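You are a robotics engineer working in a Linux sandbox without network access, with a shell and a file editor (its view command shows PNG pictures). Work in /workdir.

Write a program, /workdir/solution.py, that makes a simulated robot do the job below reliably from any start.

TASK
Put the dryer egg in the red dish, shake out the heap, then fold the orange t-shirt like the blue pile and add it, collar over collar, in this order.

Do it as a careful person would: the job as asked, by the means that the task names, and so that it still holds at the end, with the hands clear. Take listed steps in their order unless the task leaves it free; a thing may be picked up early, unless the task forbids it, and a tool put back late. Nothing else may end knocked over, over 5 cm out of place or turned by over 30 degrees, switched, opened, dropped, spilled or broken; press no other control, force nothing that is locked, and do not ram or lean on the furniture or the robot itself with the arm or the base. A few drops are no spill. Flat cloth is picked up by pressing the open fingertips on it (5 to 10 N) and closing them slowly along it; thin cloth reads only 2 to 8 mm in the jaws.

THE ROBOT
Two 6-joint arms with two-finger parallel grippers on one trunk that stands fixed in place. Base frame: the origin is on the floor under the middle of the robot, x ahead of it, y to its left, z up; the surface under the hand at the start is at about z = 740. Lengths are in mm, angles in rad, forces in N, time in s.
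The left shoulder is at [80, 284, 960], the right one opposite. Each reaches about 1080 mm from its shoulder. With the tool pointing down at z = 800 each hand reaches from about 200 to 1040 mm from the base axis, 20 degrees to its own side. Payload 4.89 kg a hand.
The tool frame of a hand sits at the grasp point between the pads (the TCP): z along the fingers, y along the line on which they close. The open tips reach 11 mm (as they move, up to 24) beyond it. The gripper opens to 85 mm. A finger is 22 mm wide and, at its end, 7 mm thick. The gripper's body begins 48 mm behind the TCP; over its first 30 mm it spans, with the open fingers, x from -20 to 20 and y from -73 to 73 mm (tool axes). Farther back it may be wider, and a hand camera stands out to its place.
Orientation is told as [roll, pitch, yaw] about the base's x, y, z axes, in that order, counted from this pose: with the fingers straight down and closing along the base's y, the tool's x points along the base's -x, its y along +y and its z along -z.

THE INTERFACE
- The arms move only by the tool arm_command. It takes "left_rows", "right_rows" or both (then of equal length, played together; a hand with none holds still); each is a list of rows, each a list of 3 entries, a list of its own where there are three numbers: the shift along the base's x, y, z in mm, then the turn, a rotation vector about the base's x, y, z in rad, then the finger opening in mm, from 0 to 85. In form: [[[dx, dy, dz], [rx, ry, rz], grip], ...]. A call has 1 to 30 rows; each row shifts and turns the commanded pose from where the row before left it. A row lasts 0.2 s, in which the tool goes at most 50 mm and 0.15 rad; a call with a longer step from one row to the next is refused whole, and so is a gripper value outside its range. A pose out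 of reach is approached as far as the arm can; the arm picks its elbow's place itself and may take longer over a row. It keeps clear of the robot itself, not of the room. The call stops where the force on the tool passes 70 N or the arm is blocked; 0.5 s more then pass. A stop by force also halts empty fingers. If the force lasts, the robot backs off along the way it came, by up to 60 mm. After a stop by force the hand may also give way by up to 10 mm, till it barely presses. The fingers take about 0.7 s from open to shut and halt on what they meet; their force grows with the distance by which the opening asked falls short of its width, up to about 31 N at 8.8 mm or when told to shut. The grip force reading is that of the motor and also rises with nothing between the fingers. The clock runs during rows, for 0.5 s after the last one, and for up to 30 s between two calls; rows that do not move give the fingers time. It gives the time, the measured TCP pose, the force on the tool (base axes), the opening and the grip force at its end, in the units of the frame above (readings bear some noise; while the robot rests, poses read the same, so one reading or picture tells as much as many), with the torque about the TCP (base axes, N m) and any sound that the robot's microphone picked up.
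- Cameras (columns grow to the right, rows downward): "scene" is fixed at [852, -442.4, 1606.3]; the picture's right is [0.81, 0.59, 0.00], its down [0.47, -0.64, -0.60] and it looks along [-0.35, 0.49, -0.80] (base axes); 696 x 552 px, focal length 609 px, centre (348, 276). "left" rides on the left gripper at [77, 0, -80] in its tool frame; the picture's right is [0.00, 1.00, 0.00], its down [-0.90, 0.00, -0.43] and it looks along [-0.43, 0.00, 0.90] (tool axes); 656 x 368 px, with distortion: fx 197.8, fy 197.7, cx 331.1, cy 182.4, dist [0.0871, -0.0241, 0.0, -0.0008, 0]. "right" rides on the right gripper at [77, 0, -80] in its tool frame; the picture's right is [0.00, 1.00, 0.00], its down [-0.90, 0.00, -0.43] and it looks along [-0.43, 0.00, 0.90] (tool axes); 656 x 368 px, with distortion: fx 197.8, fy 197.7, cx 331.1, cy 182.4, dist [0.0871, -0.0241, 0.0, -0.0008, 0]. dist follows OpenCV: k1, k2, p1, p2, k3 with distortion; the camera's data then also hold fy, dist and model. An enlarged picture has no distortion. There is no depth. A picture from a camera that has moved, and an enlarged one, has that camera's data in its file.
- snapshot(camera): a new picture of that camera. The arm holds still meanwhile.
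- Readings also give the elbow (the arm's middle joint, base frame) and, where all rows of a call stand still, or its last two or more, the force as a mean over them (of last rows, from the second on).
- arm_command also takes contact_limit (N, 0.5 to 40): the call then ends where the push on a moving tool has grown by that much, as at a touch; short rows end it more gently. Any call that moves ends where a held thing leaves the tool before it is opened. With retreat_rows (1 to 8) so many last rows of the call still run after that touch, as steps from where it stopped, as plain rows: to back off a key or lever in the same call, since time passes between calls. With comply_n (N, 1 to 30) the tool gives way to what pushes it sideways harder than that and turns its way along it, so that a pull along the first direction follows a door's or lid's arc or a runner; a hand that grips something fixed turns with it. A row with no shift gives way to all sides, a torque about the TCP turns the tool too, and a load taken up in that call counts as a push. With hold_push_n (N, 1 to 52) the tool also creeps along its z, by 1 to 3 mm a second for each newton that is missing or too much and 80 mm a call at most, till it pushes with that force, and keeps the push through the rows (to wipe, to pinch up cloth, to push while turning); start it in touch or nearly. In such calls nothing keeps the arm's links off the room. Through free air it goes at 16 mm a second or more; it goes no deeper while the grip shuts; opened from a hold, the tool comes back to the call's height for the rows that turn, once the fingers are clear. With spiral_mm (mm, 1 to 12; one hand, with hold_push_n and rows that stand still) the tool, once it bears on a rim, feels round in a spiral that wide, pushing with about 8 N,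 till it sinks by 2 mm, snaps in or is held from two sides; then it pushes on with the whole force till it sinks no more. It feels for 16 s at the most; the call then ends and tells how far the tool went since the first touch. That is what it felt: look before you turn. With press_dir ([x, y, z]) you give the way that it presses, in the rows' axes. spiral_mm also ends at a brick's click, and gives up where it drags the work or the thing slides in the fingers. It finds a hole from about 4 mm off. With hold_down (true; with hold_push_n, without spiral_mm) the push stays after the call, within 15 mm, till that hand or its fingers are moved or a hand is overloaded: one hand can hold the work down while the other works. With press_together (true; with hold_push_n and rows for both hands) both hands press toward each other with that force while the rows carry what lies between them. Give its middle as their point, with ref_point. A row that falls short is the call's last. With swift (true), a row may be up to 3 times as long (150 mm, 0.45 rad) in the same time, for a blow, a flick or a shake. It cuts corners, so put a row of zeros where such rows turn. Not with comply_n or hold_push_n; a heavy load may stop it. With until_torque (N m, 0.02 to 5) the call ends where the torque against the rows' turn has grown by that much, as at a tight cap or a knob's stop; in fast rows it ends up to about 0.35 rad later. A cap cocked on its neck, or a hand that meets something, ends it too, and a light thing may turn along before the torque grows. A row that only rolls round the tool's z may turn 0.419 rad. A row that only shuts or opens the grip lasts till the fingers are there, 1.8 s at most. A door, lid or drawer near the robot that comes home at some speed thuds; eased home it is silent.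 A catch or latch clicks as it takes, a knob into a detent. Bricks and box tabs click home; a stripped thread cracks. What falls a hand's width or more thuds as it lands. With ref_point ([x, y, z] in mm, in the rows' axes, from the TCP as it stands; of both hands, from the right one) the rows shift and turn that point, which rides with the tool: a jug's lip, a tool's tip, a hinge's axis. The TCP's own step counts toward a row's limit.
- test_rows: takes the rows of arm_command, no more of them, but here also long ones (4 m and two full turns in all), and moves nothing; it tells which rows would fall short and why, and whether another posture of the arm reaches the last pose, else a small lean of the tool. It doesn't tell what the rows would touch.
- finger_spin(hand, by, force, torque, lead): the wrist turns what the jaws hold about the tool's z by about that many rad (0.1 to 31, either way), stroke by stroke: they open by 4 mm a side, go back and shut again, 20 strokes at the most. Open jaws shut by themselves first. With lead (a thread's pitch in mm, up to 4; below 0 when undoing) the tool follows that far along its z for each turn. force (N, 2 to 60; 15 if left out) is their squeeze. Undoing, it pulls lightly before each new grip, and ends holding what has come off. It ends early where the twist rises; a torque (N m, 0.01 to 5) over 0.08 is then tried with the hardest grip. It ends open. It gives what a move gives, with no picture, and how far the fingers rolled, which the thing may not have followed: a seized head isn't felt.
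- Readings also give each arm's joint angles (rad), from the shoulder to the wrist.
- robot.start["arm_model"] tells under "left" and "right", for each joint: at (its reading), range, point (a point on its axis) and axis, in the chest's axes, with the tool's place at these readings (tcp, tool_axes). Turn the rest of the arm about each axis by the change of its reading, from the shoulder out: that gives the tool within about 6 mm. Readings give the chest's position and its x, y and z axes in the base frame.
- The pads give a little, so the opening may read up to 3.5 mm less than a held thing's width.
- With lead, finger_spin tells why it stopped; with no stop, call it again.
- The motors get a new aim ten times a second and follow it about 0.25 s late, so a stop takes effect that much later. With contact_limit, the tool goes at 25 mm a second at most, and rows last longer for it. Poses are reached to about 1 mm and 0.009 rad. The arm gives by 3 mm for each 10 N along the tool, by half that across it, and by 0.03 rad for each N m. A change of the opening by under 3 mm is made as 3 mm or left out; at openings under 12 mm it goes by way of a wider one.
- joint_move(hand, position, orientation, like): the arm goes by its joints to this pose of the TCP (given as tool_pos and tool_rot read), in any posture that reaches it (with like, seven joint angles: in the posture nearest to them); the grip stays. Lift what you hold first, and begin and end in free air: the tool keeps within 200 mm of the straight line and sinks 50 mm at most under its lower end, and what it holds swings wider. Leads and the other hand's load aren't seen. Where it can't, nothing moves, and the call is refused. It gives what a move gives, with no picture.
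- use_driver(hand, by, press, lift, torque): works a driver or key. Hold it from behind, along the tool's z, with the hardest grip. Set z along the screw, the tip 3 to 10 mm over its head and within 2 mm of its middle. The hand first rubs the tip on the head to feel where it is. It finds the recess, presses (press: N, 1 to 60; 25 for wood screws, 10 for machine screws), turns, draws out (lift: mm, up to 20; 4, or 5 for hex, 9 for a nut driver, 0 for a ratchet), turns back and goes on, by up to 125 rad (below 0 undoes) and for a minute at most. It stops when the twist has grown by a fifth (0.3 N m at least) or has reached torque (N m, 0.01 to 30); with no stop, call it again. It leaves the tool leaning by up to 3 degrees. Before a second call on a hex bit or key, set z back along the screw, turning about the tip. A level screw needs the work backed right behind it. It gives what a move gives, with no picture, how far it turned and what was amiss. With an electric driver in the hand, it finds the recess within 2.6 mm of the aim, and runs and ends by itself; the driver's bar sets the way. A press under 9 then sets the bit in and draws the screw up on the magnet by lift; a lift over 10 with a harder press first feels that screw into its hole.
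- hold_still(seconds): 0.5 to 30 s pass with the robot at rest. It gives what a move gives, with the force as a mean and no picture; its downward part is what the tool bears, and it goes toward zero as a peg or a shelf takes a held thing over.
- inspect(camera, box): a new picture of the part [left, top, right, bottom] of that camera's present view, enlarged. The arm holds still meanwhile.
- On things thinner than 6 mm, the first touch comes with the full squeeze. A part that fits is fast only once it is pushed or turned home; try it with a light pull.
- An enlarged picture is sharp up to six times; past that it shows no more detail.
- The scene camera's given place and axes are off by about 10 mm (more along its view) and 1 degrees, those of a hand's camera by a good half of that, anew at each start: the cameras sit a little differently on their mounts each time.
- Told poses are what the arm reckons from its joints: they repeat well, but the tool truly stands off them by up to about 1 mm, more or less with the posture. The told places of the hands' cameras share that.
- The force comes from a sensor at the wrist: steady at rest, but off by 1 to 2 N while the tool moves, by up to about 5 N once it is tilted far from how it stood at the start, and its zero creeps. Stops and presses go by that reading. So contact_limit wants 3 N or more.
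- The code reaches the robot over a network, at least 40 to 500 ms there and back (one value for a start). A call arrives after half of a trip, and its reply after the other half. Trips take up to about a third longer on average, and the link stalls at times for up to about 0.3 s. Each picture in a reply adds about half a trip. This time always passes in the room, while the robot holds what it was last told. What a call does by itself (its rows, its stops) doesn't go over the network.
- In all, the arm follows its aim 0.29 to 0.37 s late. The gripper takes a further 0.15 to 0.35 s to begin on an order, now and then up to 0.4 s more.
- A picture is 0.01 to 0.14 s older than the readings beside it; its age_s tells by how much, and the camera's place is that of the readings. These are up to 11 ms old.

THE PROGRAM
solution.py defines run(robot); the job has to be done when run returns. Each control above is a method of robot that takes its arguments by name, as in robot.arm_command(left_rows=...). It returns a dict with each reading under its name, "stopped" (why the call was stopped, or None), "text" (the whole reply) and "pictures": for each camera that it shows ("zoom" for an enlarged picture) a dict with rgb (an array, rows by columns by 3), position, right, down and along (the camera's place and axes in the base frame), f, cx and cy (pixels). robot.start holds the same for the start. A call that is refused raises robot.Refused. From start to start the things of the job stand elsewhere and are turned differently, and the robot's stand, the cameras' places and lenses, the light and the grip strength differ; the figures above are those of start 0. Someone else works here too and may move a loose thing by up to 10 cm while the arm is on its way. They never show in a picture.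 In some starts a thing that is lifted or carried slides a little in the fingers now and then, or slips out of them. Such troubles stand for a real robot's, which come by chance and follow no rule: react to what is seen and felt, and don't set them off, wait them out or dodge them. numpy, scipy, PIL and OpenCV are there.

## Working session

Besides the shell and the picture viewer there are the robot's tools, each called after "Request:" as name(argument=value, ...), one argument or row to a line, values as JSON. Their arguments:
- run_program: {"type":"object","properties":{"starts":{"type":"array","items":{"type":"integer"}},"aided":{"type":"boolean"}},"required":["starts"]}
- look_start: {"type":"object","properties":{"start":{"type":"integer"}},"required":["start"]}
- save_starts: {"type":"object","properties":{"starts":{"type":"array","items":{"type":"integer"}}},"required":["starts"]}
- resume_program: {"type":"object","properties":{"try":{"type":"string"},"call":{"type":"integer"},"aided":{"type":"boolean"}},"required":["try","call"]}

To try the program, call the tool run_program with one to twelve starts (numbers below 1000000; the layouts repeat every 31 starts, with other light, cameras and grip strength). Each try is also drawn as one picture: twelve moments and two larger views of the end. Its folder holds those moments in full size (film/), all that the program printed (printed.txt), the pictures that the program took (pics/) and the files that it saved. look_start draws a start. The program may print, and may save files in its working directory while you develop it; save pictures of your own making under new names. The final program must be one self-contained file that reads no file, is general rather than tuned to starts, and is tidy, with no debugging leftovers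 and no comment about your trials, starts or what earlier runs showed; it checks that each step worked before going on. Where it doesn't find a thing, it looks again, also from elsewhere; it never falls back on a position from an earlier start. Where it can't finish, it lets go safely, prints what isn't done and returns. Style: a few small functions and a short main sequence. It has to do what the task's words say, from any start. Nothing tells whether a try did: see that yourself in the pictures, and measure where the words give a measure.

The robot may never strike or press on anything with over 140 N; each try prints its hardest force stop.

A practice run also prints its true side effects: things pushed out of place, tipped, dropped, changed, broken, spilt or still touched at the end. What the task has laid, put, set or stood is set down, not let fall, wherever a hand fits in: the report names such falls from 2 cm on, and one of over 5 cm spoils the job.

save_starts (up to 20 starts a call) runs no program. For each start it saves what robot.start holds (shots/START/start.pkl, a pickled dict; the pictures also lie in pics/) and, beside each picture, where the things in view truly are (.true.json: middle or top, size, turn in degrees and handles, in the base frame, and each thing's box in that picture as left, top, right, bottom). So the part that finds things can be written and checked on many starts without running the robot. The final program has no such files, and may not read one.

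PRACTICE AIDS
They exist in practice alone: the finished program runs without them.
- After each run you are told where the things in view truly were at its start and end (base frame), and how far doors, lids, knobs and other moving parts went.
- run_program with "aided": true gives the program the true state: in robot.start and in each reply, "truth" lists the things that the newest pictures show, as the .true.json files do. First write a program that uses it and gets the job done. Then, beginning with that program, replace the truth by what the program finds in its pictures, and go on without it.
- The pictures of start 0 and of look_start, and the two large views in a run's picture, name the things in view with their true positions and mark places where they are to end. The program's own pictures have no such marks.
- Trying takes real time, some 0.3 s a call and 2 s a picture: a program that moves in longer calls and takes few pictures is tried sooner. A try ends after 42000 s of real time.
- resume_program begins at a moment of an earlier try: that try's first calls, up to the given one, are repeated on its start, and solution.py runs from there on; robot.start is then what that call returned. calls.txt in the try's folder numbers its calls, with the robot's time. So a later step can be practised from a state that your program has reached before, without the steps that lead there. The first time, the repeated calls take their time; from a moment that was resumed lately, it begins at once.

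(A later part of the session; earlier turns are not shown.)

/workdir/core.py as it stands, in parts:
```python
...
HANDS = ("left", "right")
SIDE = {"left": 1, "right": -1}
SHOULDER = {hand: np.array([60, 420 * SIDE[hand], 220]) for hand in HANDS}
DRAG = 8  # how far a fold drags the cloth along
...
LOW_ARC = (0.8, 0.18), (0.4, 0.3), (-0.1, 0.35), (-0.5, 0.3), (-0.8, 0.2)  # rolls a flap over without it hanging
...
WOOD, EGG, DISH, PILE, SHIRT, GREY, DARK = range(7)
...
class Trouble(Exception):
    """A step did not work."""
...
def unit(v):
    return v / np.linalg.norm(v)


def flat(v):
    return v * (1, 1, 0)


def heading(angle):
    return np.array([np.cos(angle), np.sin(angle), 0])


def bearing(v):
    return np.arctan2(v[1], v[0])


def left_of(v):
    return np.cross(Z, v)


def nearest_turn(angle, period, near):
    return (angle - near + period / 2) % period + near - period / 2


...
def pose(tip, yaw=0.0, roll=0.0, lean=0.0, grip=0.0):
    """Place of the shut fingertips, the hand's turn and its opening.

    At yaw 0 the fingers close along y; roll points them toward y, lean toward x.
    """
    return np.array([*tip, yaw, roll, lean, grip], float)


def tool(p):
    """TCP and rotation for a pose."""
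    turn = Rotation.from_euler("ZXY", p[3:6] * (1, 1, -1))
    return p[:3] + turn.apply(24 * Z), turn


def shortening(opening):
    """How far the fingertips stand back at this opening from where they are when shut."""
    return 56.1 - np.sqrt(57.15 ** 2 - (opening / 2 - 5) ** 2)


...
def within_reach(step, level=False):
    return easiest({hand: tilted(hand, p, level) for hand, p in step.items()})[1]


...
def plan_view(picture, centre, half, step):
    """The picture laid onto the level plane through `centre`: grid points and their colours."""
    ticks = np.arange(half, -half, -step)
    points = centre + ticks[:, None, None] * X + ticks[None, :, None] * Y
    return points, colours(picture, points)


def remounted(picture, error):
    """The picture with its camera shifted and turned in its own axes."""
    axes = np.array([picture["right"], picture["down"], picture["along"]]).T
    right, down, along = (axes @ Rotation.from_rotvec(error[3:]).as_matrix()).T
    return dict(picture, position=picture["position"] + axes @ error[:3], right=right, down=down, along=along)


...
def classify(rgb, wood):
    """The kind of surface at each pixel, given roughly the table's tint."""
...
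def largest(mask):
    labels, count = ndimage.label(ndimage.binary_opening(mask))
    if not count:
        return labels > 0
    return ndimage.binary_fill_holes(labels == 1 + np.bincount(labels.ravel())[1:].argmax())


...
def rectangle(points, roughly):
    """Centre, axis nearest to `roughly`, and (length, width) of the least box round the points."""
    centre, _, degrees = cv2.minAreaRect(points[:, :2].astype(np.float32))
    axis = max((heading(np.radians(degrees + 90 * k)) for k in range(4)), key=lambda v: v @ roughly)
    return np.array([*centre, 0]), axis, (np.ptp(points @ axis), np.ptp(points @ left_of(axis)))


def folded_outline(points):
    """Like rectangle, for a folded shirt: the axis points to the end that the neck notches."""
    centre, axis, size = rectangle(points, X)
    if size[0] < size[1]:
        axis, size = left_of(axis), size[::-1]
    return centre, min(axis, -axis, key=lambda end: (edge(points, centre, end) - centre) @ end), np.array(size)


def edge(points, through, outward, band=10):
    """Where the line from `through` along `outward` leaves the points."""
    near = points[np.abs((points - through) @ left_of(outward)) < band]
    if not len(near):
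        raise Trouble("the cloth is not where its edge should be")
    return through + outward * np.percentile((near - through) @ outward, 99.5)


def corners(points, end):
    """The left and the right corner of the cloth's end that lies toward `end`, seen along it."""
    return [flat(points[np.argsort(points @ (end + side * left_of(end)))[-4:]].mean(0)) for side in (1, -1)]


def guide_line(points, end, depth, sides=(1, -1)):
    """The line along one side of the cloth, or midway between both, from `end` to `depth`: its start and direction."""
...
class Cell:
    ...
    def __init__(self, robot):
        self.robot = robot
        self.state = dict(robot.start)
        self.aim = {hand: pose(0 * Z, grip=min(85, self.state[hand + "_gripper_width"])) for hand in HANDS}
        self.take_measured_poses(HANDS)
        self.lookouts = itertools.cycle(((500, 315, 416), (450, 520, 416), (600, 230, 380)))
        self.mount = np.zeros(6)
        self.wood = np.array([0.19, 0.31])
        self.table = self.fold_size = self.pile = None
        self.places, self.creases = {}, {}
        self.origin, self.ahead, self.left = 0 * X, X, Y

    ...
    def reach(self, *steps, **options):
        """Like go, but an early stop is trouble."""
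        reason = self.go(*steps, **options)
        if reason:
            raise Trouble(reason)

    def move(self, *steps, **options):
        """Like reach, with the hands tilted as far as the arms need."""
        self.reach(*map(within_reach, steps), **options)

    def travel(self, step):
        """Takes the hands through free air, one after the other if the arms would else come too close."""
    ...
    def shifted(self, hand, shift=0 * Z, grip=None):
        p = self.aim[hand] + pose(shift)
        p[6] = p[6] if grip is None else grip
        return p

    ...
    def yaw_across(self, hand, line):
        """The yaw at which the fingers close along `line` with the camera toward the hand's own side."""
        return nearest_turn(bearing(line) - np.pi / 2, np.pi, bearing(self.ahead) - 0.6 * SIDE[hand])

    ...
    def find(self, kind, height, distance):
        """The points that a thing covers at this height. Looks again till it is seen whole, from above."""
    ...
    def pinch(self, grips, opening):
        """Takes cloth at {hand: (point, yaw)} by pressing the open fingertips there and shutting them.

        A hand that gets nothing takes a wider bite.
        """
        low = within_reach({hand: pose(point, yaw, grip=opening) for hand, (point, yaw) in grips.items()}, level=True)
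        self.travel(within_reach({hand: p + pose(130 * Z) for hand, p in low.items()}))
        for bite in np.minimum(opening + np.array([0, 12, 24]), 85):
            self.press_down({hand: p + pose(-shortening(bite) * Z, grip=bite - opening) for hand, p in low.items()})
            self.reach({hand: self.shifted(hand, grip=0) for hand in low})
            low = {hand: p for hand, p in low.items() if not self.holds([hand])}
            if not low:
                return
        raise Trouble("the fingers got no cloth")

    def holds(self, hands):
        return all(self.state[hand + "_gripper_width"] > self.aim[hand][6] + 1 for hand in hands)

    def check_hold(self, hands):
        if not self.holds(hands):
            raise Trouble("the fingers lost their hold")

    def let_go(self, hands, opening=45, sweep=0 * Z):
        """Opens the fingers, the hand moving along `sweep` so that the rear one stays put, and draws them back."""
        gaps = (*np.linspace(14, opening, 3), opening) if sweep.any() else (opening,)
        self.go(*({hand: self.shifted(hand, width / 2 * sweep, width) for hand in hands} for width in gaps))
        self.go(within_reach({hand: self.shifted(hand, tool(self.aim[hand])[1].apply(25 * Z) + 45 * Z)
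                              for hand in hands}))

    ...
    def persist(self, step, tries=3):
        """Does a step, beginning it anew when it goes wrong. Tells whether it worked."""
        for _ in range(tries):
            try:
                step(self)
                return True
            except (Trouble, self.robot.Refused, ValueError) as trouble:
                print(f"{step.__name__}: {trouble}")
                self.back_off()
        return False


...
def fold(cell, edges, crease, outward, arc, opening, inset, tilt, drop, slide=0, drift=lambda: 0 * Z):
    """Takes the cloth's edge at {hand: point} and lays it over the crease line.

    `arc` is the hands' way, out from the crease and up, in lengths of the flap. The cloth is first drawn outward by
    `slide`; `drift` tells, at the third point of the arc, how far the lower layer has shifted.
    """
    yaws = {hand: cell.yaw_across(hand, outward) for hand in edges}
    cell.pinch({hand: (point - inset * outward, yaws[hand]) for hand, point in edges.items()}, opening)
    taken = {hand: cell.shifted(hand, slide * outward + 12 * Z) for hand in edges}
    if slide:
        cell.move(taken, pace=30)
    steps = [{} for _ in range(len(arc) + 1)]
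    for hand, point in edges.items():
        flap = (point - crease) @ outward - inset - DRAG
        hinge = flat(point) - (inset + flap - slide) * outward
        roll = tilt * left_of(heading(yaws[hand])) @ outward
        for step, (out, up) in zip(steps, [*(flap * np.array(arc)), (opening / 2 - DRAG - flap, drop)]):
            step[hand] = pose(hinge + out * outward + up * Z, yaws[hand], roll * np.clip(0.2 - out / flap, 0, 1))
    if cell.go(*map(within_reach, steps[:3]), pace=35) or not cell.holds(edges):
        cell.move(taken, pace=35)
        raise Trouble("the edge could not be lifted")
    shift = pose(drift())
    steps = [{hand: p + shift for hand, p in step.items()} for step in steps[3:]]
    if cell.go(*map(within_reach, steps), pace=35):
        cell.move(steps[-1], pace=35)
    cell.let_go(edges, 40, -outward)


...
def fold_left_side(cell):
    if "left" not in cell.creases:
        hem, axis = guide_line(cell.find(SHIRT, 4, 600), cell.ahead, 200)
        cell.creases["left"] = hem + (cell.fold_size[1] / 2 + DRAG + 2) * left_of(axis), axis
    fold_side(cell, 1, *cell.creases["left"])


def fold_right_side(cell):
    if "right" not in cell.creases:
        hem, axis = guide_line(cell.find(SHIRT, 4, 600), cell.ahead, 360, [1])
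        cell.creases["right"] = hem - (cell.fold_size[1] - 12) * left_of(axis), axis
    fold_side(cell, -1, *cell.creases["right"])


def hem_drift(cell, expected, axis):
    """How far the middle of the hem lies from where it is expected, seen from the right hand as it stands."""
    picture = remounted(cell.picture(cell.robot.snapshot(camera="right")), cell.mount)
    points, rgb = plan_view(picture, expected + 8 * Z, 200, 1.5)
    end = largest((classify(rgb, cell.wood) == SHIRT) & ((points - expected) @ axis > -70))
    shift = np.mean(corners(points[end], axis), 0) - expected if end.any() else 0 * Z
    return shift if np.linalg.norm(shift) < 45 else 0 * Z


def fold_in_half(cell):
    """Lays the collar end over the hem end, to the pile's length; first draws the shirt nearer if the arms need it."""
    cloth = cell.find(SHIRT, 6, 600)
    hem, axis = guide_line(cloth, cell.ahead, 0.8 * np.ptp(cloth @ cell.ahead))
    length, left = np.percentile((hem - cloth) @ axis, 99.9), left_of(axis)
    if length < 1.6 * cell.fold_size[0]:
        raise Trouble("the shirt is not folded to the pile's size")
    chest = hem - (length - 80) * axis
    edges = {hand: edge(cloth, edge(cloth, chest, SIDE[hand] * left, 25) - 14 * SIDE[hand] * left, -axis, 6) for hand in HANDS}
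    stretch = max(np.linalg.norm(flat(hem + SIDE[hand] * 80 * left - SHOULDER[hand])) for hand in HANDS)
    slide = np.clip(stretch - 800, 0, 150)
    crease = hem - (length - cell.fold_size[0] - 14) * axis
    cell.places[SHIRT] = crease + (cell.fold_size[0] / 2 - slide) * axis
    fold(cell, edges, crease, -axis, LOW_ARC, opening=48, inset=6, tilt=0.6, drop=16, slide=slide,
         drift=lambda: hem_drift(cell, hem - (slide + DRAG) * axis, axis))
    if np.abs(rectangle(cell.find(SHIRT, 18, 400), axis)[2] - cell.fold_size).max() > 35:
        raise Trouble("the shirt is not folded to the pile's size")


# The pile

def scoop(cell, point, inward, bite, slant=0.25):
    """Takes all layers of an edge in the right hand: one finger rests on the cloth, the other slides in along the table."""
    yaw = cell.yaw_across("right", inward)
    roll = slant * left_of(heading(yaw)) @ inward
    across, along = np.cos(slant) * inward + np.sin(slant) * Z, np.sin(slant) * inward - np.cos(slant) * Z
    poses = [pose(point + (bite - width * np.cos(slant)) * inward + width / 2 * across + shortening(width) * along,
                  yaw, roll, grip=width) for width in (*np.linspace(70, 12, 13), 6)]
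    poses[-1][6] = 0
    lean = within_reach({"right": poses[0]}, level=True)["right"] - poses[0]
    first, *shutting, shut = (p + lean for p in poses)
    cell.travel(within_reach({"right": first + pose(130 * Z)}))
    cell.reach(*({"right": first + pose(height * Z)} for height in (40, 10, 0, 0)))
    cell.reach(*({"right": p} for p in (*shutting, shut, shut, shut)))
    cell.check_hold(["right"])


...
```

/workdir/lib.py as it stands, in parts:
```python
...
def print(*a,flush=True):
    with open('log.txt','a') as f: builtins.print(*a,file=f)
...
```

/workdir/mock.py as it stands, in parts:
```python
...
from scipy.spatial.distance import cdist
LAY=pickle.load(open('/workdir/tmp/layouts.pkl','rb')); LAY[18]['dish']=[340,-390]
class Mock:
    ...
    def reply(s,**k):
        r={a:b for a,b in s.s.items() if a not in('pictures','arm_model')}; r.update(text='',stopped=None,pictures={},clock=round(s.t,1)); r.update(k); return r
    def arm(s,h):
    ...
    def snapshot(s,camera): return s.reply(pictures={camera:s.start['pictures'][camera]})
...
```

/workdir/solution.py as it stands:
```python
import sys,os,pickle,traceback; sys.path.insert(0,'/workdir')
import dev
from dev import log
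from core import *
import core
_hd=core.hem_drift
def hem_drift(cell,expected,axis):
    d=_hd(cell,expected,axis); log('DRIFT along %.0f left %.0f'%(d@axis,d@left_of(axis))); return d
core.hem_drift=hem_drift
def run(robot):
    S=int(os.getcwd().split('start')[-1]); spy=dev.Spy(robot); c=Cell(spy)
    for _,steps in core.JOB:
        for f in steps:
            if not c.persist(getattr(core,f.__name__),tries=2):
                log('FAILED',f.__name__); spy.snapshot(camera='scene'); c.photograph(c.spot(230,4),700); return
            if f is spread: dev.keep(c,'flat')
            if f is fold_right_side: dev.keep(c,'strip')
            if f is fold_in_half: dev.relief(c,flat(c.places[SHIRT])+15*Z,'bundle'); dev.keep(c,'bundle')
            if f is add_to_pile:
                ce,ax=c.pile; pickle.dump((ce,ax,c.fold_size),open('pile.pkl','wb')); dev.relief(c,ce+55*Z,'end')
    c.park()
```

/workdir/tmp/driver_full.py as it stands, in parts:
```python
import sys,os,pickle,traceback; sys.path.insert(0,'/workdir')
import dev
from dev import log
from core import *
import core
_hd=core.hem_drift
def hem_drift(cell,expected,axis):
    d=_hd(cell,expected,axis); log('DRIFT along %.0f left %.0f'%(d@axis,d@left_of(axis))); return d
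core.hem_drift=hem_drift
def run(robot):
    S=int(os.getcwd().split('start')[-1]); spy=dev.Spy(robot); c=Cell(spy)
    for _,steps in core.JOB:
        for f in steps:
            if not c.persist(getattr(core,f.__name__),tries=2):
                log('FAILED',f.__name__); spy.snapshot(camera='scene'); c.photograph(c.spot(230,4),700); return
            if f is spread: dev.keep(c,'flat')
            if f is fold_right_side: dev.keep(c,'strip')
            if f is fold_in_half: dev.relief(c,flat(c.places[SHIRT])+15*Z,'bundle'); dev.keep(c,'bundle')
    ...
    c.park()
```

```bash
cd /workdir && cat > tmp/drift.py <<'EOF'
import sys,glob,pickle; sys.path.insert(0,'/workdir')
from core import *
W=np.array([.19,.31])
for r in sorted(glob.glob('runs/'+sys.argv[1])):
    F=glob.glob(r+'/top_*hem_drift_0.pkl')
    if not F: continue
    o,step,rgb=pickle.load(open(sorted(glob.glob(r+'/top_*fold_in_half_4.pkl'))[0],'rb')); m=largest(ndimage.binary_closing(classify(rgb,W)==SHIRT,iterations=2)); v,u=np.nonzero(m); P=o-v[:,None]*step*X-u[:,None]*step*Y
    hem,axis=guide_line(P,X,0.8*np.ptp(P@X)); left=left_of(axis)
    c0=corners(P,axis)[1]; e0=edge(P,hem-45*axis,-left,20)
    o,step,rgb=pickle.load(open(F[0],'rb')); exp=flat(o-200*X-200*Y); t=np.arange(len(rgb))*step; G=o-t[:,None,None]*X-t[None,:,None]*Y
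    Q=G[largest((classify(rgb,W)==SHIRT)&((G-exp)@axis>-70))]; c1=corners(Q,axis)[1]; e1=edge(Q,exp-45*axis,-left,20)
    d=c1-exp-(c0-hem); e=(e1-exp-(e0-hem))@left
    old=np.mean(corners(Q,axis),0)-exp
    # both halves' sides in the finished bundle
    print(r[5:],'slide %.0f axis %+.1f'%((hem-exp)@axis-8,np.degrees(bearing(axis))),'corner along %.0f left %.0f'%(d@axis,d@left),'side left %.0f'%e,'| used %.0f'%(old@left))
EOF
python tmp/drift.py '029_*'
```

```text
029_start217 slide 150 axis +0.9 corner along -6 left 3 side left 2 | used -8
029_start220 slide 0 axis -0.2 corner along -3 left 2 side left 0 | used 1
029_start221 slide -1 axis +2.3 corner along -8 left -7 side left -8 | used 7
029_start225 slide 150 axis +2.0 corner along -9 left -4 side left -3 | used -5
029_start232 slide 24 axis +0.6 corner along -13 left 41 side left 34 | used 16
029_start233 slide 151 axis -1.9 corner along -7 left 4 side left 2 | used 3
029_start239 slide 3 axis -0.6 corner along -3 left 4 side left 0 | used 4
029_start241 slide 23 axis -2.8 corner along 5 left -10 side left -12 | used 10
029_start243 slide 7 axis +0.4 corner along -10 left -7 side left -8 | used 2
029_start244 slide 150 axis +3.5 corner along -12 left -14 side left -11 | used 1
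029_start247 slide 150 axis -2.4 corner along -3 left 19 side left 16 | used 1
```

```bash
cd /workdir && python - <<'EOF'
s=open('core.py').read()
def rep(a,b):
    global s
    assert s.count(a)==1,(s.count(a),a); s=s.replace(a,b)
def between(a,b,new):
    global s
    i=s.index(a); j=s.index(b,i); s=s[:i]+new+s[j:]
rep('A hand that gets nothing takes a wider bite.','A hand that gets too little takes a wider bite.')
rep('if not self.holds([hand])}\n','if not self.holds([hand], 1.8)}\n')
rep('''    def holds(self, hands):
        return all(self.state[hand + "_gripper_width"] > self.aim[hand][6] + 1 for hand in hands)''','''    def holds(self, hands, thickness=1):
        return all(self.state[hand + "_gripper_width"] > self.aim[hand][6] + thickness for hand in hands)''')
rep('(cell.fold_size[1] / 2 + DRAG + 2) * left_of','(cell.fold_size[1] / 2 + DRAG - 2) * left_of')
rep('(cell.fold_size[1] - 12) * left_of','(cell.fold_size[1] - 20) * left_of')
rep('''    taken = {hand: cell.shifted(hand, slide * outward + 12 * Z) for hand in edges}
    if slide:
        cell.move(taken, pace=30)
''','''    taken = {hand: cell.shifted(hand, 6 * Z) for hand in edges}
    if slide:
        cell.move({hand: p + pose(slide * outward + 6 * Z) for hand, p in taken.items()}, pace=30)
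''')
between('def hem_drift','# The pile','''def hem_drift(cell, expected, axis):
    """How far the hem's right corner lies from where it is expected, seen from the right hand as it stands."""
    picture = remounted(cell.picture(cell.robot.snapshot(camera="right")), cell.mount)
    points, rgb = plan_view(picture, expected + 8 * Z, 160, 1.5)
    end = largest((classify(rgb, cell.wood) == SHIRT) & ((points - expected) @ axis > -70))
    shift = corners(points[end], axis)[1] - expected if end.any() else 0 * Z
    return shift if np.linalg.norm(shift) < 50 else 0 * Z


def fold_in_half(cell):
    """Lays the collar end over the hem end, to the pile's length; first draws the shirt taut and within reach."""
    cloth = cell.find(SHIRT, 6, 600)
    hem, axis = guide_line(cloth, cell.ahead, 0.8 * np.ptp(cloth @ cell.ahead))
    length, left = np.percentile((hem - cloth) @ axis, 99.9), left_of(axis)
    cell.shirt_length = max(cell.shirt_length, length)
    if length < 1.2 * cell.fold_size[0]:
        raise Trouble("the shirt is too short to be folded over")
    chest = hem - (length - 80) * axis
    shoulders = {hand: edge(cloth, edge(cloth, chest, SIDE[hand] * left, 25) - 14 * SIDE[hand] * left, -axis, 6)
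                 for hand in HANDS}
    stretch = max(np.linalg.norm(flat(hem + SIDE[hand] * 80 * left - SHOULDER[hand])) for hand in HANDS)
    nearer, slack = np.clip(stretch - 800, 0, 150), cell.shirt_length - length
    crease = hem - (length - cell.fold_size[0] - 22) * axis
    corner = corners(cloth, axis)[1] - (nearer + DRAG) * axis
    cell.places[SHIRT] = crease + (cell.fold_size[0] / 2 - nearer - slack) * axis
    fold(cell, shoulders, crease, -axis, LOW_ARC, opening=48, inset=10, tilt=0.6, drop=16, slide=nearer + slack,
         drift=lambda: hem_drift(cell, corner, axis))
    if np.abs(rectangle(cell.find(SHIRT, 18, 400), axis)[2] - cell.fold_size).max() > 35:
        raise Trouble("the shirt is not folded to the pile's size")


''')
rep('''        self.places, self.creases = {}, {}
''','''        self.places, self.creases, self.shirt_length = {}, {}, 0
''')
open('core.py','w').write(s)
import pickle,numpy as np,sys
sys.path.insert(0,'.'); from core import *
print(pickle.load(open('shots/1/start.pkl','rb'))['arm_model']['right']['range'])
L=pickle.load(open('/workdir/tmp/layouts.pkl','rb'))
for k in range(31):
    c=np.array([*L[k]['pile'][0][:2],0]); a=np.radians(L[k]['pile'][1]+90); g=c-65*left_of(heading(a))
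    print(k,np.round(within_reach({'right':pose(g+54*Z,a,0.25)})['right'][4:6],2).tolist(),end='; ')
EOF
grep -E 'draw_onto|transfer|scoop|^[0-9]+ \[[^]]*\] +R' runs/026_start187/log.txt | cut -c1-200 | tail -12
```

```text
[[-2.96706, 2.96706], [-1.65806, 1.95477], [0.0, 0.0], [0.03491, 2.86234], [-1.15192, 4.76475], [-2.96706, 2.96706], [-3.05433, 3.05433]]
0 [0.25, 0.0]; 1 [-0.17, 0.91]; 2 [0.25, 0.0]; 3 [0.25, 0.0]; 4 [0.25, 0.0]; 5 [0.25, 0.0]; 6 [0.25, 0.0]; 7 [0.25, 0.0]; 8 [0.25, 0.0]; 9 [0.25, 0.0]; 10 [0.25, 0.0]; 11 [0.25, 0.0]; 12 [0.25, 0.0]; 13 [0.25, 0.0]; 14 [0.25, 0.0]; 15 [0.25, 0.0]; 16 [0.25, 0.0]; 17 [0.25, 0.0]; 18 [0.25, 0.0]; 19 [0.25, 0.0]; 20 [0.25, 0.0]; 21 [0.25, 0.0]; 22 [0.25, 0.0]; 23 [0.25, 0.0]; 24 [0.25, 0.0]; 25 [0.25, 0.0]; 26 [0.25, 0.0]; 27 [0.25, 0.0]; 28 [0.25, 0.0]; 29 [0.25, 0.0]; 30 [0.25, 0.0]; 22 [229.9|157]  R[613 211 804] r[0.26, 0.0, 0.8] w70.4 F[0.  0.3 0.7] 
23 [231.2|164]  R[613 210 766] r[0.26, 0.0, 0.79] w70.7 F[-0.6 -0.3  4. ] 
24 [235.0|203]  R[593 230 770] r[0.26, 0.0, 0.79] w4.1 F[ 0.8 -2.3  9.7] 
25 [236.7|221]  R[640 195 838] r[0.26, 0.0, 0.75] w4.1 F[-0.3  0.4  0. ] 
26 [241.3|259]  R[1030 -131  876] r[0.02, -0.65, 0.65] w4.1 F[-0.2 -0.1 -1.7] 
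27 [243.4|283]  R[1096 -231  819] r[-0.3, -0.87, 0.89] w3.7 F[-0.6  0.8 -2. ] 
```

```bash
cd /workdir && python - <<'EOF'
s=open('core.py').read()
def rep(a,b):
    global s
    assert s.count(a)==1,(s.count(a),a); s=s.replace(a,b)
def between(a,b,new):
    global s
    i=s.index(a); j=s.index(b,i); s=s[:i]+new+s[j:]
between('def scoop','JOB = ','''def scoop(cell, point, inward, bite, angles):
    """Takes all layers of an edge in the right hand: one finger rests on the cloth, the other slides in under it."""
    _, across, back = tool(pose(point, *angles))[1].as_matrix().T
    across *= np.sign(across @ inward)
    resting = point + bite * inward + (35 * across[2] + 11 * abs(np.sin(angles[2]))) * Z * 0 + 11 * abs(np.sin(angles[2])) * Z
    first, *shutting = (pose(resting + width * (across / 2 - flat(across)) - shortening(width) * back, *angles, grip=width)
                        for width in (*np.linspace(70, 12, 13), 6))
    shutting[-1][6] = 0
    cell.travel(within_reach({"right": first + pose(130 * Z)}))
    cell.reach(*({"right": first + pose(height * Z)} for height in (40, 10, 0, 0)))
    cell.reach(*({"right": p} for p in shutting + 2 * shutting[-1:]))
    cell.check_hold(["right"])


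def draw_onto(cell, centre, axis, at=100, bite=40, slant=0.25, swerve=0.25):
    """Takes the folded shirt by its right side, `at` from the fold, and draws it sideways onto the pile.

    The shirt trails like a cart, so the hand swings out past the pile's middle line to bring it in square.
    """
    cloth, (length, width) = cell.find(SHIRT, 18, 400), cell.fold_size
    middle, back = guide_line(cloth, -cell.ahead, 160)
    trail, laid = left_of(-back), left_of(axis)
    side = edge(cloth, middle - at * back, -trail)
    yaw = cell.yaw_across("right", trail)
    turn = nearest_turn(bearing(laid) - bearing(trail), 2 * np.pi, 0)
    if abs(turn) > 1 or (side - centre) @ laid < width / 2 + 20:
        raise Trouble("the shirt cannot be drawn onto the pile from where it lies")
    goal = centre + (at + 6 - length / 2) * axis + ((side - middle) @ trail + bite - 15) * laid
    lean = min(0.55, within_reach({"right": pose(goal + 54 * Z, yaw + turn, slant)})["right"][5])
    scoop(cell, side, trail, bite, (yaw, slant, lean))
    start, run_up = flat(cell.aim["right"][:3]), width - bite + 52
    approach = laid - swerve * (start - goal) @ axis / max(100, (start - goal) @ laid - run_up) * axis
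    away = unit(goal + run_up * approach - start)
    path = [(start + 20 * away, 30, 0), (start + 60 * away, 75, turn / 3)]
    path += [(goal + out * approach, height, turn)
             for out, height in ((run_up, 85), (run_up - 70, 110), (65, 110), (20, 82), (0, 54))]
    cell.move(*({"right": pose(place + height * Z, yaw + turned, slant, lean)} for place, height, turned in path), pace=30)
    cell.check_hold(["right"])
    cell.let_go(["right"], 36, -laid)


def add_to_pile(cell):
    """Finds how the pile lies now and lays the shirt on it the same way round."""
    centre, axis, size = folded_outline(cell.find(PILE, 34, 400))
    if np.abs(size - cell.fold_size).max() > 20:
        raise Trouble("the pile is partly covered")
    draw_onto(cell, centre, axis)
    cell.pile, cell.places[SHIRT] = (centre, axis), centre


def check_pile(cell):
    """Checks that the shirt's edges lie over those of the pile."""
    centre, axis = cell.pile
    offsets = (cell.find(SHIRT, 52, 400) - centre) @ np.array([axis, left_of(axis)]).T
    misfit = np.abs(np.abs(np.percentile(offsets, (0.2, 99.8), axis=0)) - cell.fold_size / 2).max()
    if misfit > 25:
        raise Trouble(f"an edge of the shirt is {misfit:.0f} mm off the pile's")


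''')
rep("    resting = point + bite * inward + (35 * across[2] + 11 * abs(np.sin(angles[2]))) * Z * 0 + 11 * abs(np.sin(angles[2])) * Z\n","    resting = point + bite * inward + 11 * abs(np.sin(angles[2])) * Z\n")
rep("except (Trouble, self.robot.Refused, ValueError) as trouble","except (Trouble, self.robot.Refused, ValueError, IndexError, cv2.error) as trouble")
open('core.py','w').write(s)
EOF
python - <<'EOF'
import sys; sys.path.insert(0,'/workdir')
from core import *
# scoop geometry against the earlier formula
point,inward,bite,slant,yaw=np.array([500.,0,0]),left_of(heading(0.2)),40,0.25,0.2
_,across,back=tool(pose(point,yaw,slant,0))[1].as_matrix().T
for w in (70,40,6):
    a,al=np.cos(slant)*inward+np.sin(slant)*Z,np.sin(slant)*inward-np.cos(slant)*Z
    print(point+(bite-w*np.cos(slant))*inward+w/2*a+shortening(w)*al, point+bite*inward+w*(across/2-flat(across))-shortening(w)*back)
EOF
cp core.py solution.py; echo 0 1 4 15 26 | xargs -P 2 -n 1 sh -c 'cp tmp/driver_full.py solution.py; python mock.py $0' 2>&1 | cut -c1-170; cp core.py solution.py; awk 'length>120' solution.py; ls runs/029_start217 runs/029_start217/pics | tail -75 | tr '\n' ' '; tail -3 runs/029_start217/calls.txt | cut -c1-200
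```

```text
[498.42395525   7.77487282   1.43376992] [498.42395525   7.77487282   1.43376992]
[495.85621816  20.44191757   4.02409853] [495.85621816  20.44191757   4.02409853]
[492.68059486  36.10775917   1.72565184] [492.68059486  36.10775917   1.72565184]
0 (L0) ok 99 calls 214 s
1 (L1) ok 99 calls 212 s
   call 13 travel<photograph<calibrate<persist: spare [34, -1] gap 397 q6 1.78 lean 0.00 ends [[330, 580, 1064], [877, -229, 1094]]
   call 17 travel<photograph<calibrate<persist: spare [34, -5] gap 433 q6 1.78 lean 0.00 ends [[330, 580, 1064], [893, -316, 1099]]
   call 81 let_go<fold<<lambda><fold_in_half<persist: spare [293, 0] gap 87 q6 1.68 lean 0.00 ends [[580, 388, 776], [680, 266, 780]]
   call 93 let_go<draw_onto<add_to_pile<persist: spare [-2] gap 452 q6 0.39 lean 0.00 ends [[1107, -224, 811]]
4 (L4) ok 98 calls 212 s
   call 64 travel<pinch<fold<<lambda><fold_side: spare [-10, 175] gap 53 q6 1.64 lean 0.00 ends [[320, -287, 894], [618, -211, 894]]
15 (L15) ok 99 calls 210 s
26 (L26) ok 98 calls 209 s
    line = cell.left if np.ptp(cloth @ cell.ahead) > 280 and np.ptp(cloth @ cell.left) > 400 else longest(cloth, cell.left)
            {hand: tilted(hand, pose(point, cell.yaw_across(hand, outward)), True) for hand, point in edges.items()})[0])
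    first, *shutting = (pose(resting + width * (across / 2 - flat(across)) - shortening(width) * back, *angles, grip=width)
    cell.move(*({"right": pose(place + height * Z, yaw + turned, slant, lean)} for place, height, turned in path), pace=30)
005_left.png 006_right.json 006_right.png 009_zoom.json 009_zoom.png 011_zoom.json 011_zoom.png 022_zoom.json 022_zoom.png 025_zoom.json 025_zoom.png 027_zoom.json 027_zoom.png 030_zoom.json 030_zoom.png 032_zoom.json 032_zoom.png 035_zoom.json 035_zoom.png 037_zoom.json 037_zoom.png 040_zoom.json 040_zoom.png 042_zoom.json 042_zoom.png 044_zoom.json 044_zoom.png 047_zoom.json 047_zoom.png 050_zoom.json 050_zoom.png 064_zoom.json 064_zoom.png 084_zoom.json 084_zoom.png 087_zoom.json 087_zoom.png 100_zoom.json 100_zoom.png 102_zoom.json 102_zoom.png 104_zoom.json 104_zoom.png 119_zoom.json 119_zoom.png 121_zoom.json 121_zoom.png 123_zoom.json 123_zoom.png 136_zoom.json 136_zoom.png 138_zoom.json 138_zoom.png 147_right.json 147_right.png 152_zoom.json 152_zoom.png 155_zoom.json 155_zoom.png 157_zoom.json 157_zoom.png 159_zoom.json 159_zoom.png 161_zoom.json 161_zoom.png 163_zoom.json 163_zoom.png 173_zoom.json 173_zoom.png 175_zoom.json 175_zoom.png 177_zoom.json 177_zoom.png 179_zoom.json 179_zoom.png 146 262.7 s arm_command
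147 262.7 s inspect
148 266.3 s arm_command
```

Request:
run_program(
  starts=[373,374,377,378,379,381,385,389,390,391,397,400],
  aided=false,
)

```text
start 373: the program ran to its end; ended at 263 s after 134 calls; force stops 0; side effects: none; picture: runs/030_start373/film.png
truly, at the start (base frame, mm): dryer egg middle [747.0, -166.0, 761.0], turned -124.0 degrees; egg dish top [890.0, -288.0, 745.0], turned -38.0 degrees; orange t-shirt middle [533.0, 276.0, 771.0], its own corners (two of the hem, then the upper outer ends) [[523.0, 244.0, 748.0], [544.0, 260.0, 741.0], [637.0, 271.0, 741.0], [437.0, 315.0, 742.0]], the middle of its top edge [545.0, 321.0, 742.0], 22% lying open
truly, at the end (base frame, mm): dryer egg middle [892.0, -281.0, 766.0], turned -105.0 degrees; egg dish top [890.0, -288.0, 745.0], turned -38.0 degrees; orange t-shirt middle [1060.0, -151.0, 795.0], its own corners (two of the hem, then the upper outer ends) [[1109.0, -68.0, 794.0], [1140.0, -123.0, 794.0], [1049.0, -86.0, 791.0], [1106.0, -177.0, 800.0]], the middle of its top edge [1149.0, -103.0, 783.0], 26% lying open

start 374: the program ran to its end; ended at 255 s after 134 calls; force stops 0; side effects: none; picture: runs/030_start374/film.png
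truly, at the start (base frame, mm): dryer egg middle [475.0, -165.0, 761.0], turned 154.0 degrees; egg dish top [445.0, -354.0, 745.0], turned -97.0 degrees; orange t-shirt middle [584.0, 329.0, 770.0], its own corners (two of the hem, then the upper outer ends) [[551.0, 329.0, 748.0], [572.0, 314.0, 741.0], [610.0, 228.0, 741.0], [593.0, 432.0, 742.0]], the middle of its top edge [631.0, 330.0, 742.0], 21% lying open; red dish middle [445.0, -354.0, 755.0], turned -97.0 degrees; folded blue t-shirt middle [666.0, -384.0, 771.0], turned -81.0 degrees; folded blue t-shirt middle [665.0, -375.0, 750.0], turned -83.0 degrees
truly, at the end (base frame, mm): dryer egg middle [445.0, -350.0, 766.0], turned 116.0 degrees; egg dish top [445.0, -354.0, 745.0], turned -97.0 degrees; orange t-shirt middle [649.0, -394.0, 796.0], its own corners (two of the hem, then the upper outer ends) [[733.0, -333.0, 791.0], [731.0, -384.0, 795.0], [665.0, -336.0, 790.0], [685.0, -427.0, 795.0]], the middle of its top edge [756.0, -375.0, 788.0], 26% lying open; red dish middle [445.0, -354.0, 755.0], turned -97.0 degrees

start 377: the program ran to its end; ended at 293 s after 139 calls; force stops 0; side effects: none; picture: runs/030_start377/film.png
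truly, at the start (base frame, mm): dryer egg middle [609.0, -81.0, 761.0], turned 166.0 degrees; egg dish top [583.0, -245.0, 745.0], turned -79.0 degrees; orange t-shirt middle [683.0, 394.0, 771.0], its own corners (two of the hem, then the upper outer ends) [[654.0, 378.0, 748.0], [680.0, 375.0, 741.0], [755.0, 319.0, 741.0], [640.0, 489.0, 742.0]], the middle of its top edge [724.0, 418.0, 742.0], 21% lying open; red dish middle [583.0, -245.0, 755.0], turned -79.0 degrees; folded blue t-shirt middle [797.0, -241.0, 771.0], turned -90.0 degrees; folded blue t-shirt middle [795.0, -239.0, 750.0], turned -92.0 degrees
truly, at the end (base frame, mm): dryer egg middle [584.0, -241.0, 766.0], turned 138.0 degrees; egg dish top [583.0, -245.0, 745.0], turned -79.0 degrees; orange t-shirt middle [783.0, -238.0, 795.0], its own corners (two of the hem, then the upper outer ends) [[878.0, -210.0, 791.0], [866.0, -262.0, 790.0], [832.0, -188.0, 790.0], [784.0, -269.0, 794.0]], the middle of its top edge [888.0, -227.0, 786.0], 26% lying open

start 378: the program ran to its end; ended at 271 s after 136 calls; force stops 0; side effects: none; picture: runs/030_start378/film.png
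truly, at the start (base frame, mm): dryer egg middle [611.0, -150.0, 761.0], turned -177.0 degrees; egg dish top [585.0, -338.0, 745.0], turned -80.0 degrees; orange t-shirt middle [802.0, 353.0, 770.0], its own corners (two of the hem, then the upper outer ends) [[768.0, 348.0, 748.0], [792.0, 336.0, 741.0], [842.0, 257.0, 741.0], [794.0, 456.0, 742.0]], the middle of its top edge [848.0, 361.0, 742.0], 21% lying open; red dish middle [585.0, -338.0, 755.0], turned -80.0 degrees; folded blue t-shirt middle [819.0, -314.0, 771.0], turned -101.0 degrees; folded blue t-shirt middle [818.0, -314.0, 750.0], turned -103.0 degrees
truly, at the end (base frame, mm): dryer egg middle [584.0, -340.0, 766.0], turned -132.0 degrees; egg dish top [585.0, -338.0, 745.0], turned -80.0 degrees; orange t-shirt middle [810.0, -312.0, 795.0], its own corners (two of the hem, then the upper outer ends) [[903.0, -296.0, 791.0], [888.0, -329.0, 793.0], [874.0, -274.0, 792.0], [820.0, -363.0, 796.0]], the middle of its top edge [912.0, -328.0, 783.0], 25% lying open

start 379: the program ran to its end; ended at 243 s after 136 calls; force stops 0; side effects: none; picture: runs/030_start379/film.png
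truly, at the start (base frame, mm): dryer egg middle [480.0, 7.0, 761.0], turned 177.0 degrees; egg dish top [435.0, -191.0, 745.0], turned -89.0 degrees; orange t-shirt middle [646.0, 492.0, 770.0], its own corners (two of the hem, then the upper outer ends) [[613.0, 484.0, 748.0], [638.0, 475.0, 741.0], [696.0, 401.0, 741.0], [628.0, 594.0, 742.0]], the middle of its top edge [691.0, 505.0, 742.0], 21% lying open; folded blue t-shirt middle [644.0, -194.0, 771.0], turned -90.0 degrees; folded blue t-shirt middle [642.0, -192.0, 750.0], turned -93.0 degrees; red dish middle [435.0, -191.0, 755.0], turned -89.0 degrees
truly, at the end (base frame, mm): dryer egg middle [431.0, -189.0, 766.0], turned -144.0 degrees; egg dish top [435.0, -191.0, 745.0], turned -89.0 degrees; orange t-shirt middle [634.0, -194.0, 795.0], its own corners (two of the hem, then the upper outer ends) [[722.0, -161.0, 795.0], [715.0, -216.0, 796.0], [677.0, -146.0, 793.0], [652.0, -263.0, 800.0]], the middle of its top edge [738.0, -190.0, 783.0], 26% lying open

start 381: the program ran to its end; ended at 280 s after 131 calls; force stops 0; side effects: none; picture: runs/030_start381/film.png
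truly, at the start (base frame, mm): dryer egg middle [553.0, -192.0, 761.0], turned 171.0 degrees; egg dish top [540.0, -390.0, 745.0], turned -98.0 degrees; orange t-shirt middle [675.0, 221.0, 770.0], its own corners (two of the hem, then the upper outer ends) [[642.0, 214.0, 748.0], [666.0, 204.0, 741.0], [720.0, 127.0, 741.0], [662.0, 324.0, 742.0]], the middle of its top edge [721.0, 232.0, 742.0], 22% lying open; folded blue t-shirt middle [749.0, -407.0, 771.0], turned -93.0 degrees; folded blue t-shirt middle [747.0, -407.0, 750.0], turned -96.0 degrees; red dish middle [540.0, -390.0, 755.0], turned -98.0 degrees
truly, at the end (base frame, mm): dryer egg middle [540.0, -389.0, 766.0], turned -151.0 degrees; egg dish top [540.0, -390.0, 745.0], turned -98.0 degrees; orange t-shirt middle [739.0, -406.0, 795.0], its own corners (two of the hem, then the upper outer ends) [[827.0, -377.0, 791.0], [828.0, -438.0, 791.0], [765.0, -364.0, 796.0], [752.0, -470.0, 795.0]], the middle of its top edge [842.0, -424.0, 785.0], 27% lying open; red dish middle [540.0, -390.0, 755.0], turned -98.0 degrees

start 385: the program ran to its end; ended at 304 s after 130 calls; force stops 0; side effects: none; picture: runs/030_start385/film.png
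truly, at the start (base frame, mm): dryer egg middle [477.0, -44.0, 761.0], turned -162.0 degrees; egg dish top [489.0, -225.0, 745.0], turned -100.0 degrees; orange t-shirt middle [635.0, 402.0, 771.0], its own corners (two of the hem, then the upper outer ends) [[605.0, 387.0, 748.0], [632.0, 384.0, 741.0], [705.0, 325.0, 741.0], [594.0, 498.0, 742.0]], the middle of its top edge [676.0, 425.0, 742.0], 22% lying open; red dish middle [489.0, -225.0, 755.0], turned -100.0 degrees; folded blue t-shirt middle [712.0, -222.0, 771.0], turned -83.0 degrees; folded blue t-shirt middle [712.0, -214.0, 750.0], turned -85.0 degrees
truly, at the end (base frame, mm): dryer egg middle [490.0, -221.0, 766.0], turned -153.0 degrees; egg dish top [489.0, -225.0, 745.0], turned -100.0 degrees; orange t-shirt middle [695.0, -227.0, 795.0], its own corners (two of the hem, then the upper outer ends) [[793.0, -146.0, 789.0], [789.0, -216.0, 802.0], [717.0, -154.0, 792.0], [696.0, -284.0, 794.0]], the middle of its top edge [803.0, -219.0, 793.0], 26% lying open

start 389: the program ran to its end; ended at 286 s after 135 calls; force stops 0; side effects: none; picture: runs/030_start389/film.png
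truly, at the start (base frame, mm): dryer egg middle [576.0, -86.0, 761.0], turned 155.0 degrees; egg dish top [595.0, -330.0, 745.0], turned -85.0 degrees; orange t-shirt middle [705.0, 393.0, 771.0], its own corners (two of the hem, then the upper outer ends) [[675.0, 378.0, 748.0], [701.0, 375.0, 741.0], [774.0, 316.0, 741.0], [665.0, 489.0, 742.0]], the middle of its top edge [746.0, 416.0, 742.0], 21% lying open; red dish middle [595.0, -330.0, 755.0], turned -85.0 degrees; folded blue t-shirt middle [820.0, -335.0, 771.0], turned -99.0 degrees; folded blue t-shirt middle [818.0, -337.0, 750.0], turned -102.0 degrees
truly, at the end (base frame, mm): dryer egg middle [590.0, -323.0, 766.0], turned 126.0 degrees; egg dish top [595.0, -330.0, 745.0], turned -85.0 degrees; orange t-shirt middle [809.0, -334.0, 797.0], its own corners (two of the hem, then the upper outer ends) [[915.0, -298.0, 799.0], [893.0, -367.0, 802.0], [851.0, -305.0, 788.0], [809.0, -386.0, 797.0]], the middle of its top edge [908.0, -353.0, 794.0], 26% lying open

start 390: the program ran to its end; ended at 239 s after 135 calls; force stops 0; side effects: none; picture: runs/030_start390/film.png
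truly, at the start (base frame, mm): dryer egg middle [308.0, -200.0, 761.0], turned -176.0 degrees; egg dish top [362.0, -381.0, 745.0], turned -86.0 degrees; orange t-shirt middle [475.0, 325.0, 771.0], its own corners (two of the hem, then the upper outer ends) [[451.0, 301.0, 748.0], [477.0, 306.0, 741.0], [564.0, 270.0, 741.0], [410.0, 405.0, 742.0]], the middle of its top edge [509.0, 358.0, 742.0], 22% lying open; folded blue t-shirt middle [577.0, -372.0, 771.0], turned -101.0 degrees; folded blue t-shirt middle [575.0, -373.0, 750.0], turned -104.0 degrees; red dish middle [362.0, -381.0, 755.0], turned -86.0 degrees
truly, at the end (base frame, mm): dryer egg middle [361.0, -381.0, 766.0], turned -137.0 degrees; egg dish top [362.0, -381.0, 745.0], turned -86.0 degrees; orange t-shirt middle [559.0, -375.0, 795.0], its own corners (two of the hem, then the upper outer ends) [[666.0, -347.0, 791.0], [650.0, -409.0, 798.0], [614.0, -330.0, 791.0], [565.0, -436.0, 795.0]], the middle of its top edge [659.0, -383.0, 791.0], 26% lying open; red dish middle [362.0, -381.0, 755.0], turned -86.0 degrees; folded blue t-shirt middle [577.0, -372.0, 771.0], turned -101.0 degrees

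start 391: the program ran to its end; ended at 262 s after 132 calls; force stops 0; side effects: none; picture: runs/030_start391/film.png
truly, at the start (base frame, mm): dryer egg middle [479.0, -169.0, 761.0], turned 167.0 degrees; egg dish top [443.0, -345.0, 745.0], turned -97.0 degrees; orange t-shirt middle [636.0, 341.0, 771.0], its own corners (two of the hem, then the upper outer ends) [[606.0, 327.0, 748.0], [632.0, 323.0, 741.0], [703.0, 261.0, 741.0], [599.0, 438.0, 742.0]], the middle of its top edge [678.0, 363.0, 742.0], 22% lying open; folded blue t-shirt middle [662.0, -342.0, 771.0], turned -104.0 degrees; folded blue t-shirt middle [660.0, -340.0, 750.0], turned -107.0 degrees; red dish middle [443.0, -345.0, 755.0], turned -97.0 degrees
truly, at the end (base frame, mm): dryer egg middle [437.0, -343.0, 766.0], turned -152.0 degrees; egg dish top [443.0, -345.0, 745.0], turned -97.0 degrees; orange t-shirt middle [650.0, -337.0, 795.0], its own corners (two of the hem, then the upper outer ends) [[749.0, -317.0, 792.0], [728.0, -378.0, 791.0], [655.0, -299.0, 789.0], [650.0, -401.0, 794.0]], the middle of its top edge [754.0, -372.0, 783.0], 26% lying open; red dish middle [443.0, -345.0, 755.0], turned -97.0 degrees

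start 397: the program ran to its end; ended at 273 s after 132 calls; force stops 0; side effects: none; picture: runs/030_start397/film.png
truly, at the start (base frame, mm): dryer egg middle [619.0, -230.0, 761.0], turned 175.0 degrees; egg dish top [583.0, -400.0, 745.0], turned -88.0 degrees; orange t-shirt middle [704.0, 238.0, 770.0], its own corners (two of the hem, then the upper outer ends) [[671.0, 239.0, 748.0], [692.0, 223.0, 741.0], [727.0, 136.0, 741.0], [716.0, 341.0, 742.0]], the middle of its top edge [751.0, 238.0, 742.0], 21% lying open; red dish middle [583.0, -400.0, 755.0], turned -88.0 degrees; folded blue t-shirt middle [804.0, -417.0, 771.0], turned -88.0 degrees; folded blue t-shirt middle [802.0, -413.0, 750.0], turned -91.0 degrees
truly, at the end (base frame, mm): dryer egg middle [575.0, -394.0, 766.0], turned -147.0 degrees; egg dish top [583.0, -400.0, 745.0], turned -88.0 degrees; orange t-shirt middle [791.0, -422.0, 795.0], its own corners (two of the hem, then the upper outer ends) [[885.0, -387.0, 790.0], [881.0, -435.0, 791.0], [807.0, -362.0, 795.0], [815.0, -445.0, 794.0]], the middle of its top edge [900.0, -427.0, 787.0], 25% lying open; red dish middle [583.0, -400.0, 755.0], turned -88.0 degrees

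start 400: the program ran to its end; ended at 246 s after 137 calls; force stops 0; side effects: none; picture: runs/030_start400/film.png
truly, at the start (base frame, mm): dryer egg middle [415.0, -158.0, 761.0], turned 169.0 degrees; egg dish top [420.0, -324.0, 745.0], turned -92.0 degrees; orange t-shirt middle [657.0, 320.0, 771.0], its own corners (two of the hem, then the upper outer ends) [[630.0, 299.0, 748.0], [657.0, 300.0, 741.0], [739.0, 255.0, 741.0], [602.0, 407.0, 742.0]], the middle of its top edge [694.0, 349.0, 742.0], 21% lying open; folded blue t-shirt middle [665.0, -289.0, 771.0], turned -78.0 degrees; folded blue t-shirt middle [664.0, -280.0, 750.0], turned -81.0 degrees; red dish middle [420.0, -324.0, 755.0], turned -92.0 degrees
truly, at the end (base frame, mm): dryer egg middle [421.0, -323.0, 766.0], turned 124.0 degrees; egg dish top [420.0, -324.0, 745.0], turned -92.0 degrees; orange t-shirt middle [646.0, -296.0, 796.0], its own corners (two of the hem, then the upper outer ends) [[719.0, -245.0, 795.0], [733.0, -284.0, 795.0], [662.0, -252.0, 792.0], [689.0, -334.0, 796.0]], the middle of its top edge [743.0, -269.0, 786.0], 25% lying open; red dish middle [420.0, -324.0, 755.0], turned -92.0 degrees
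```

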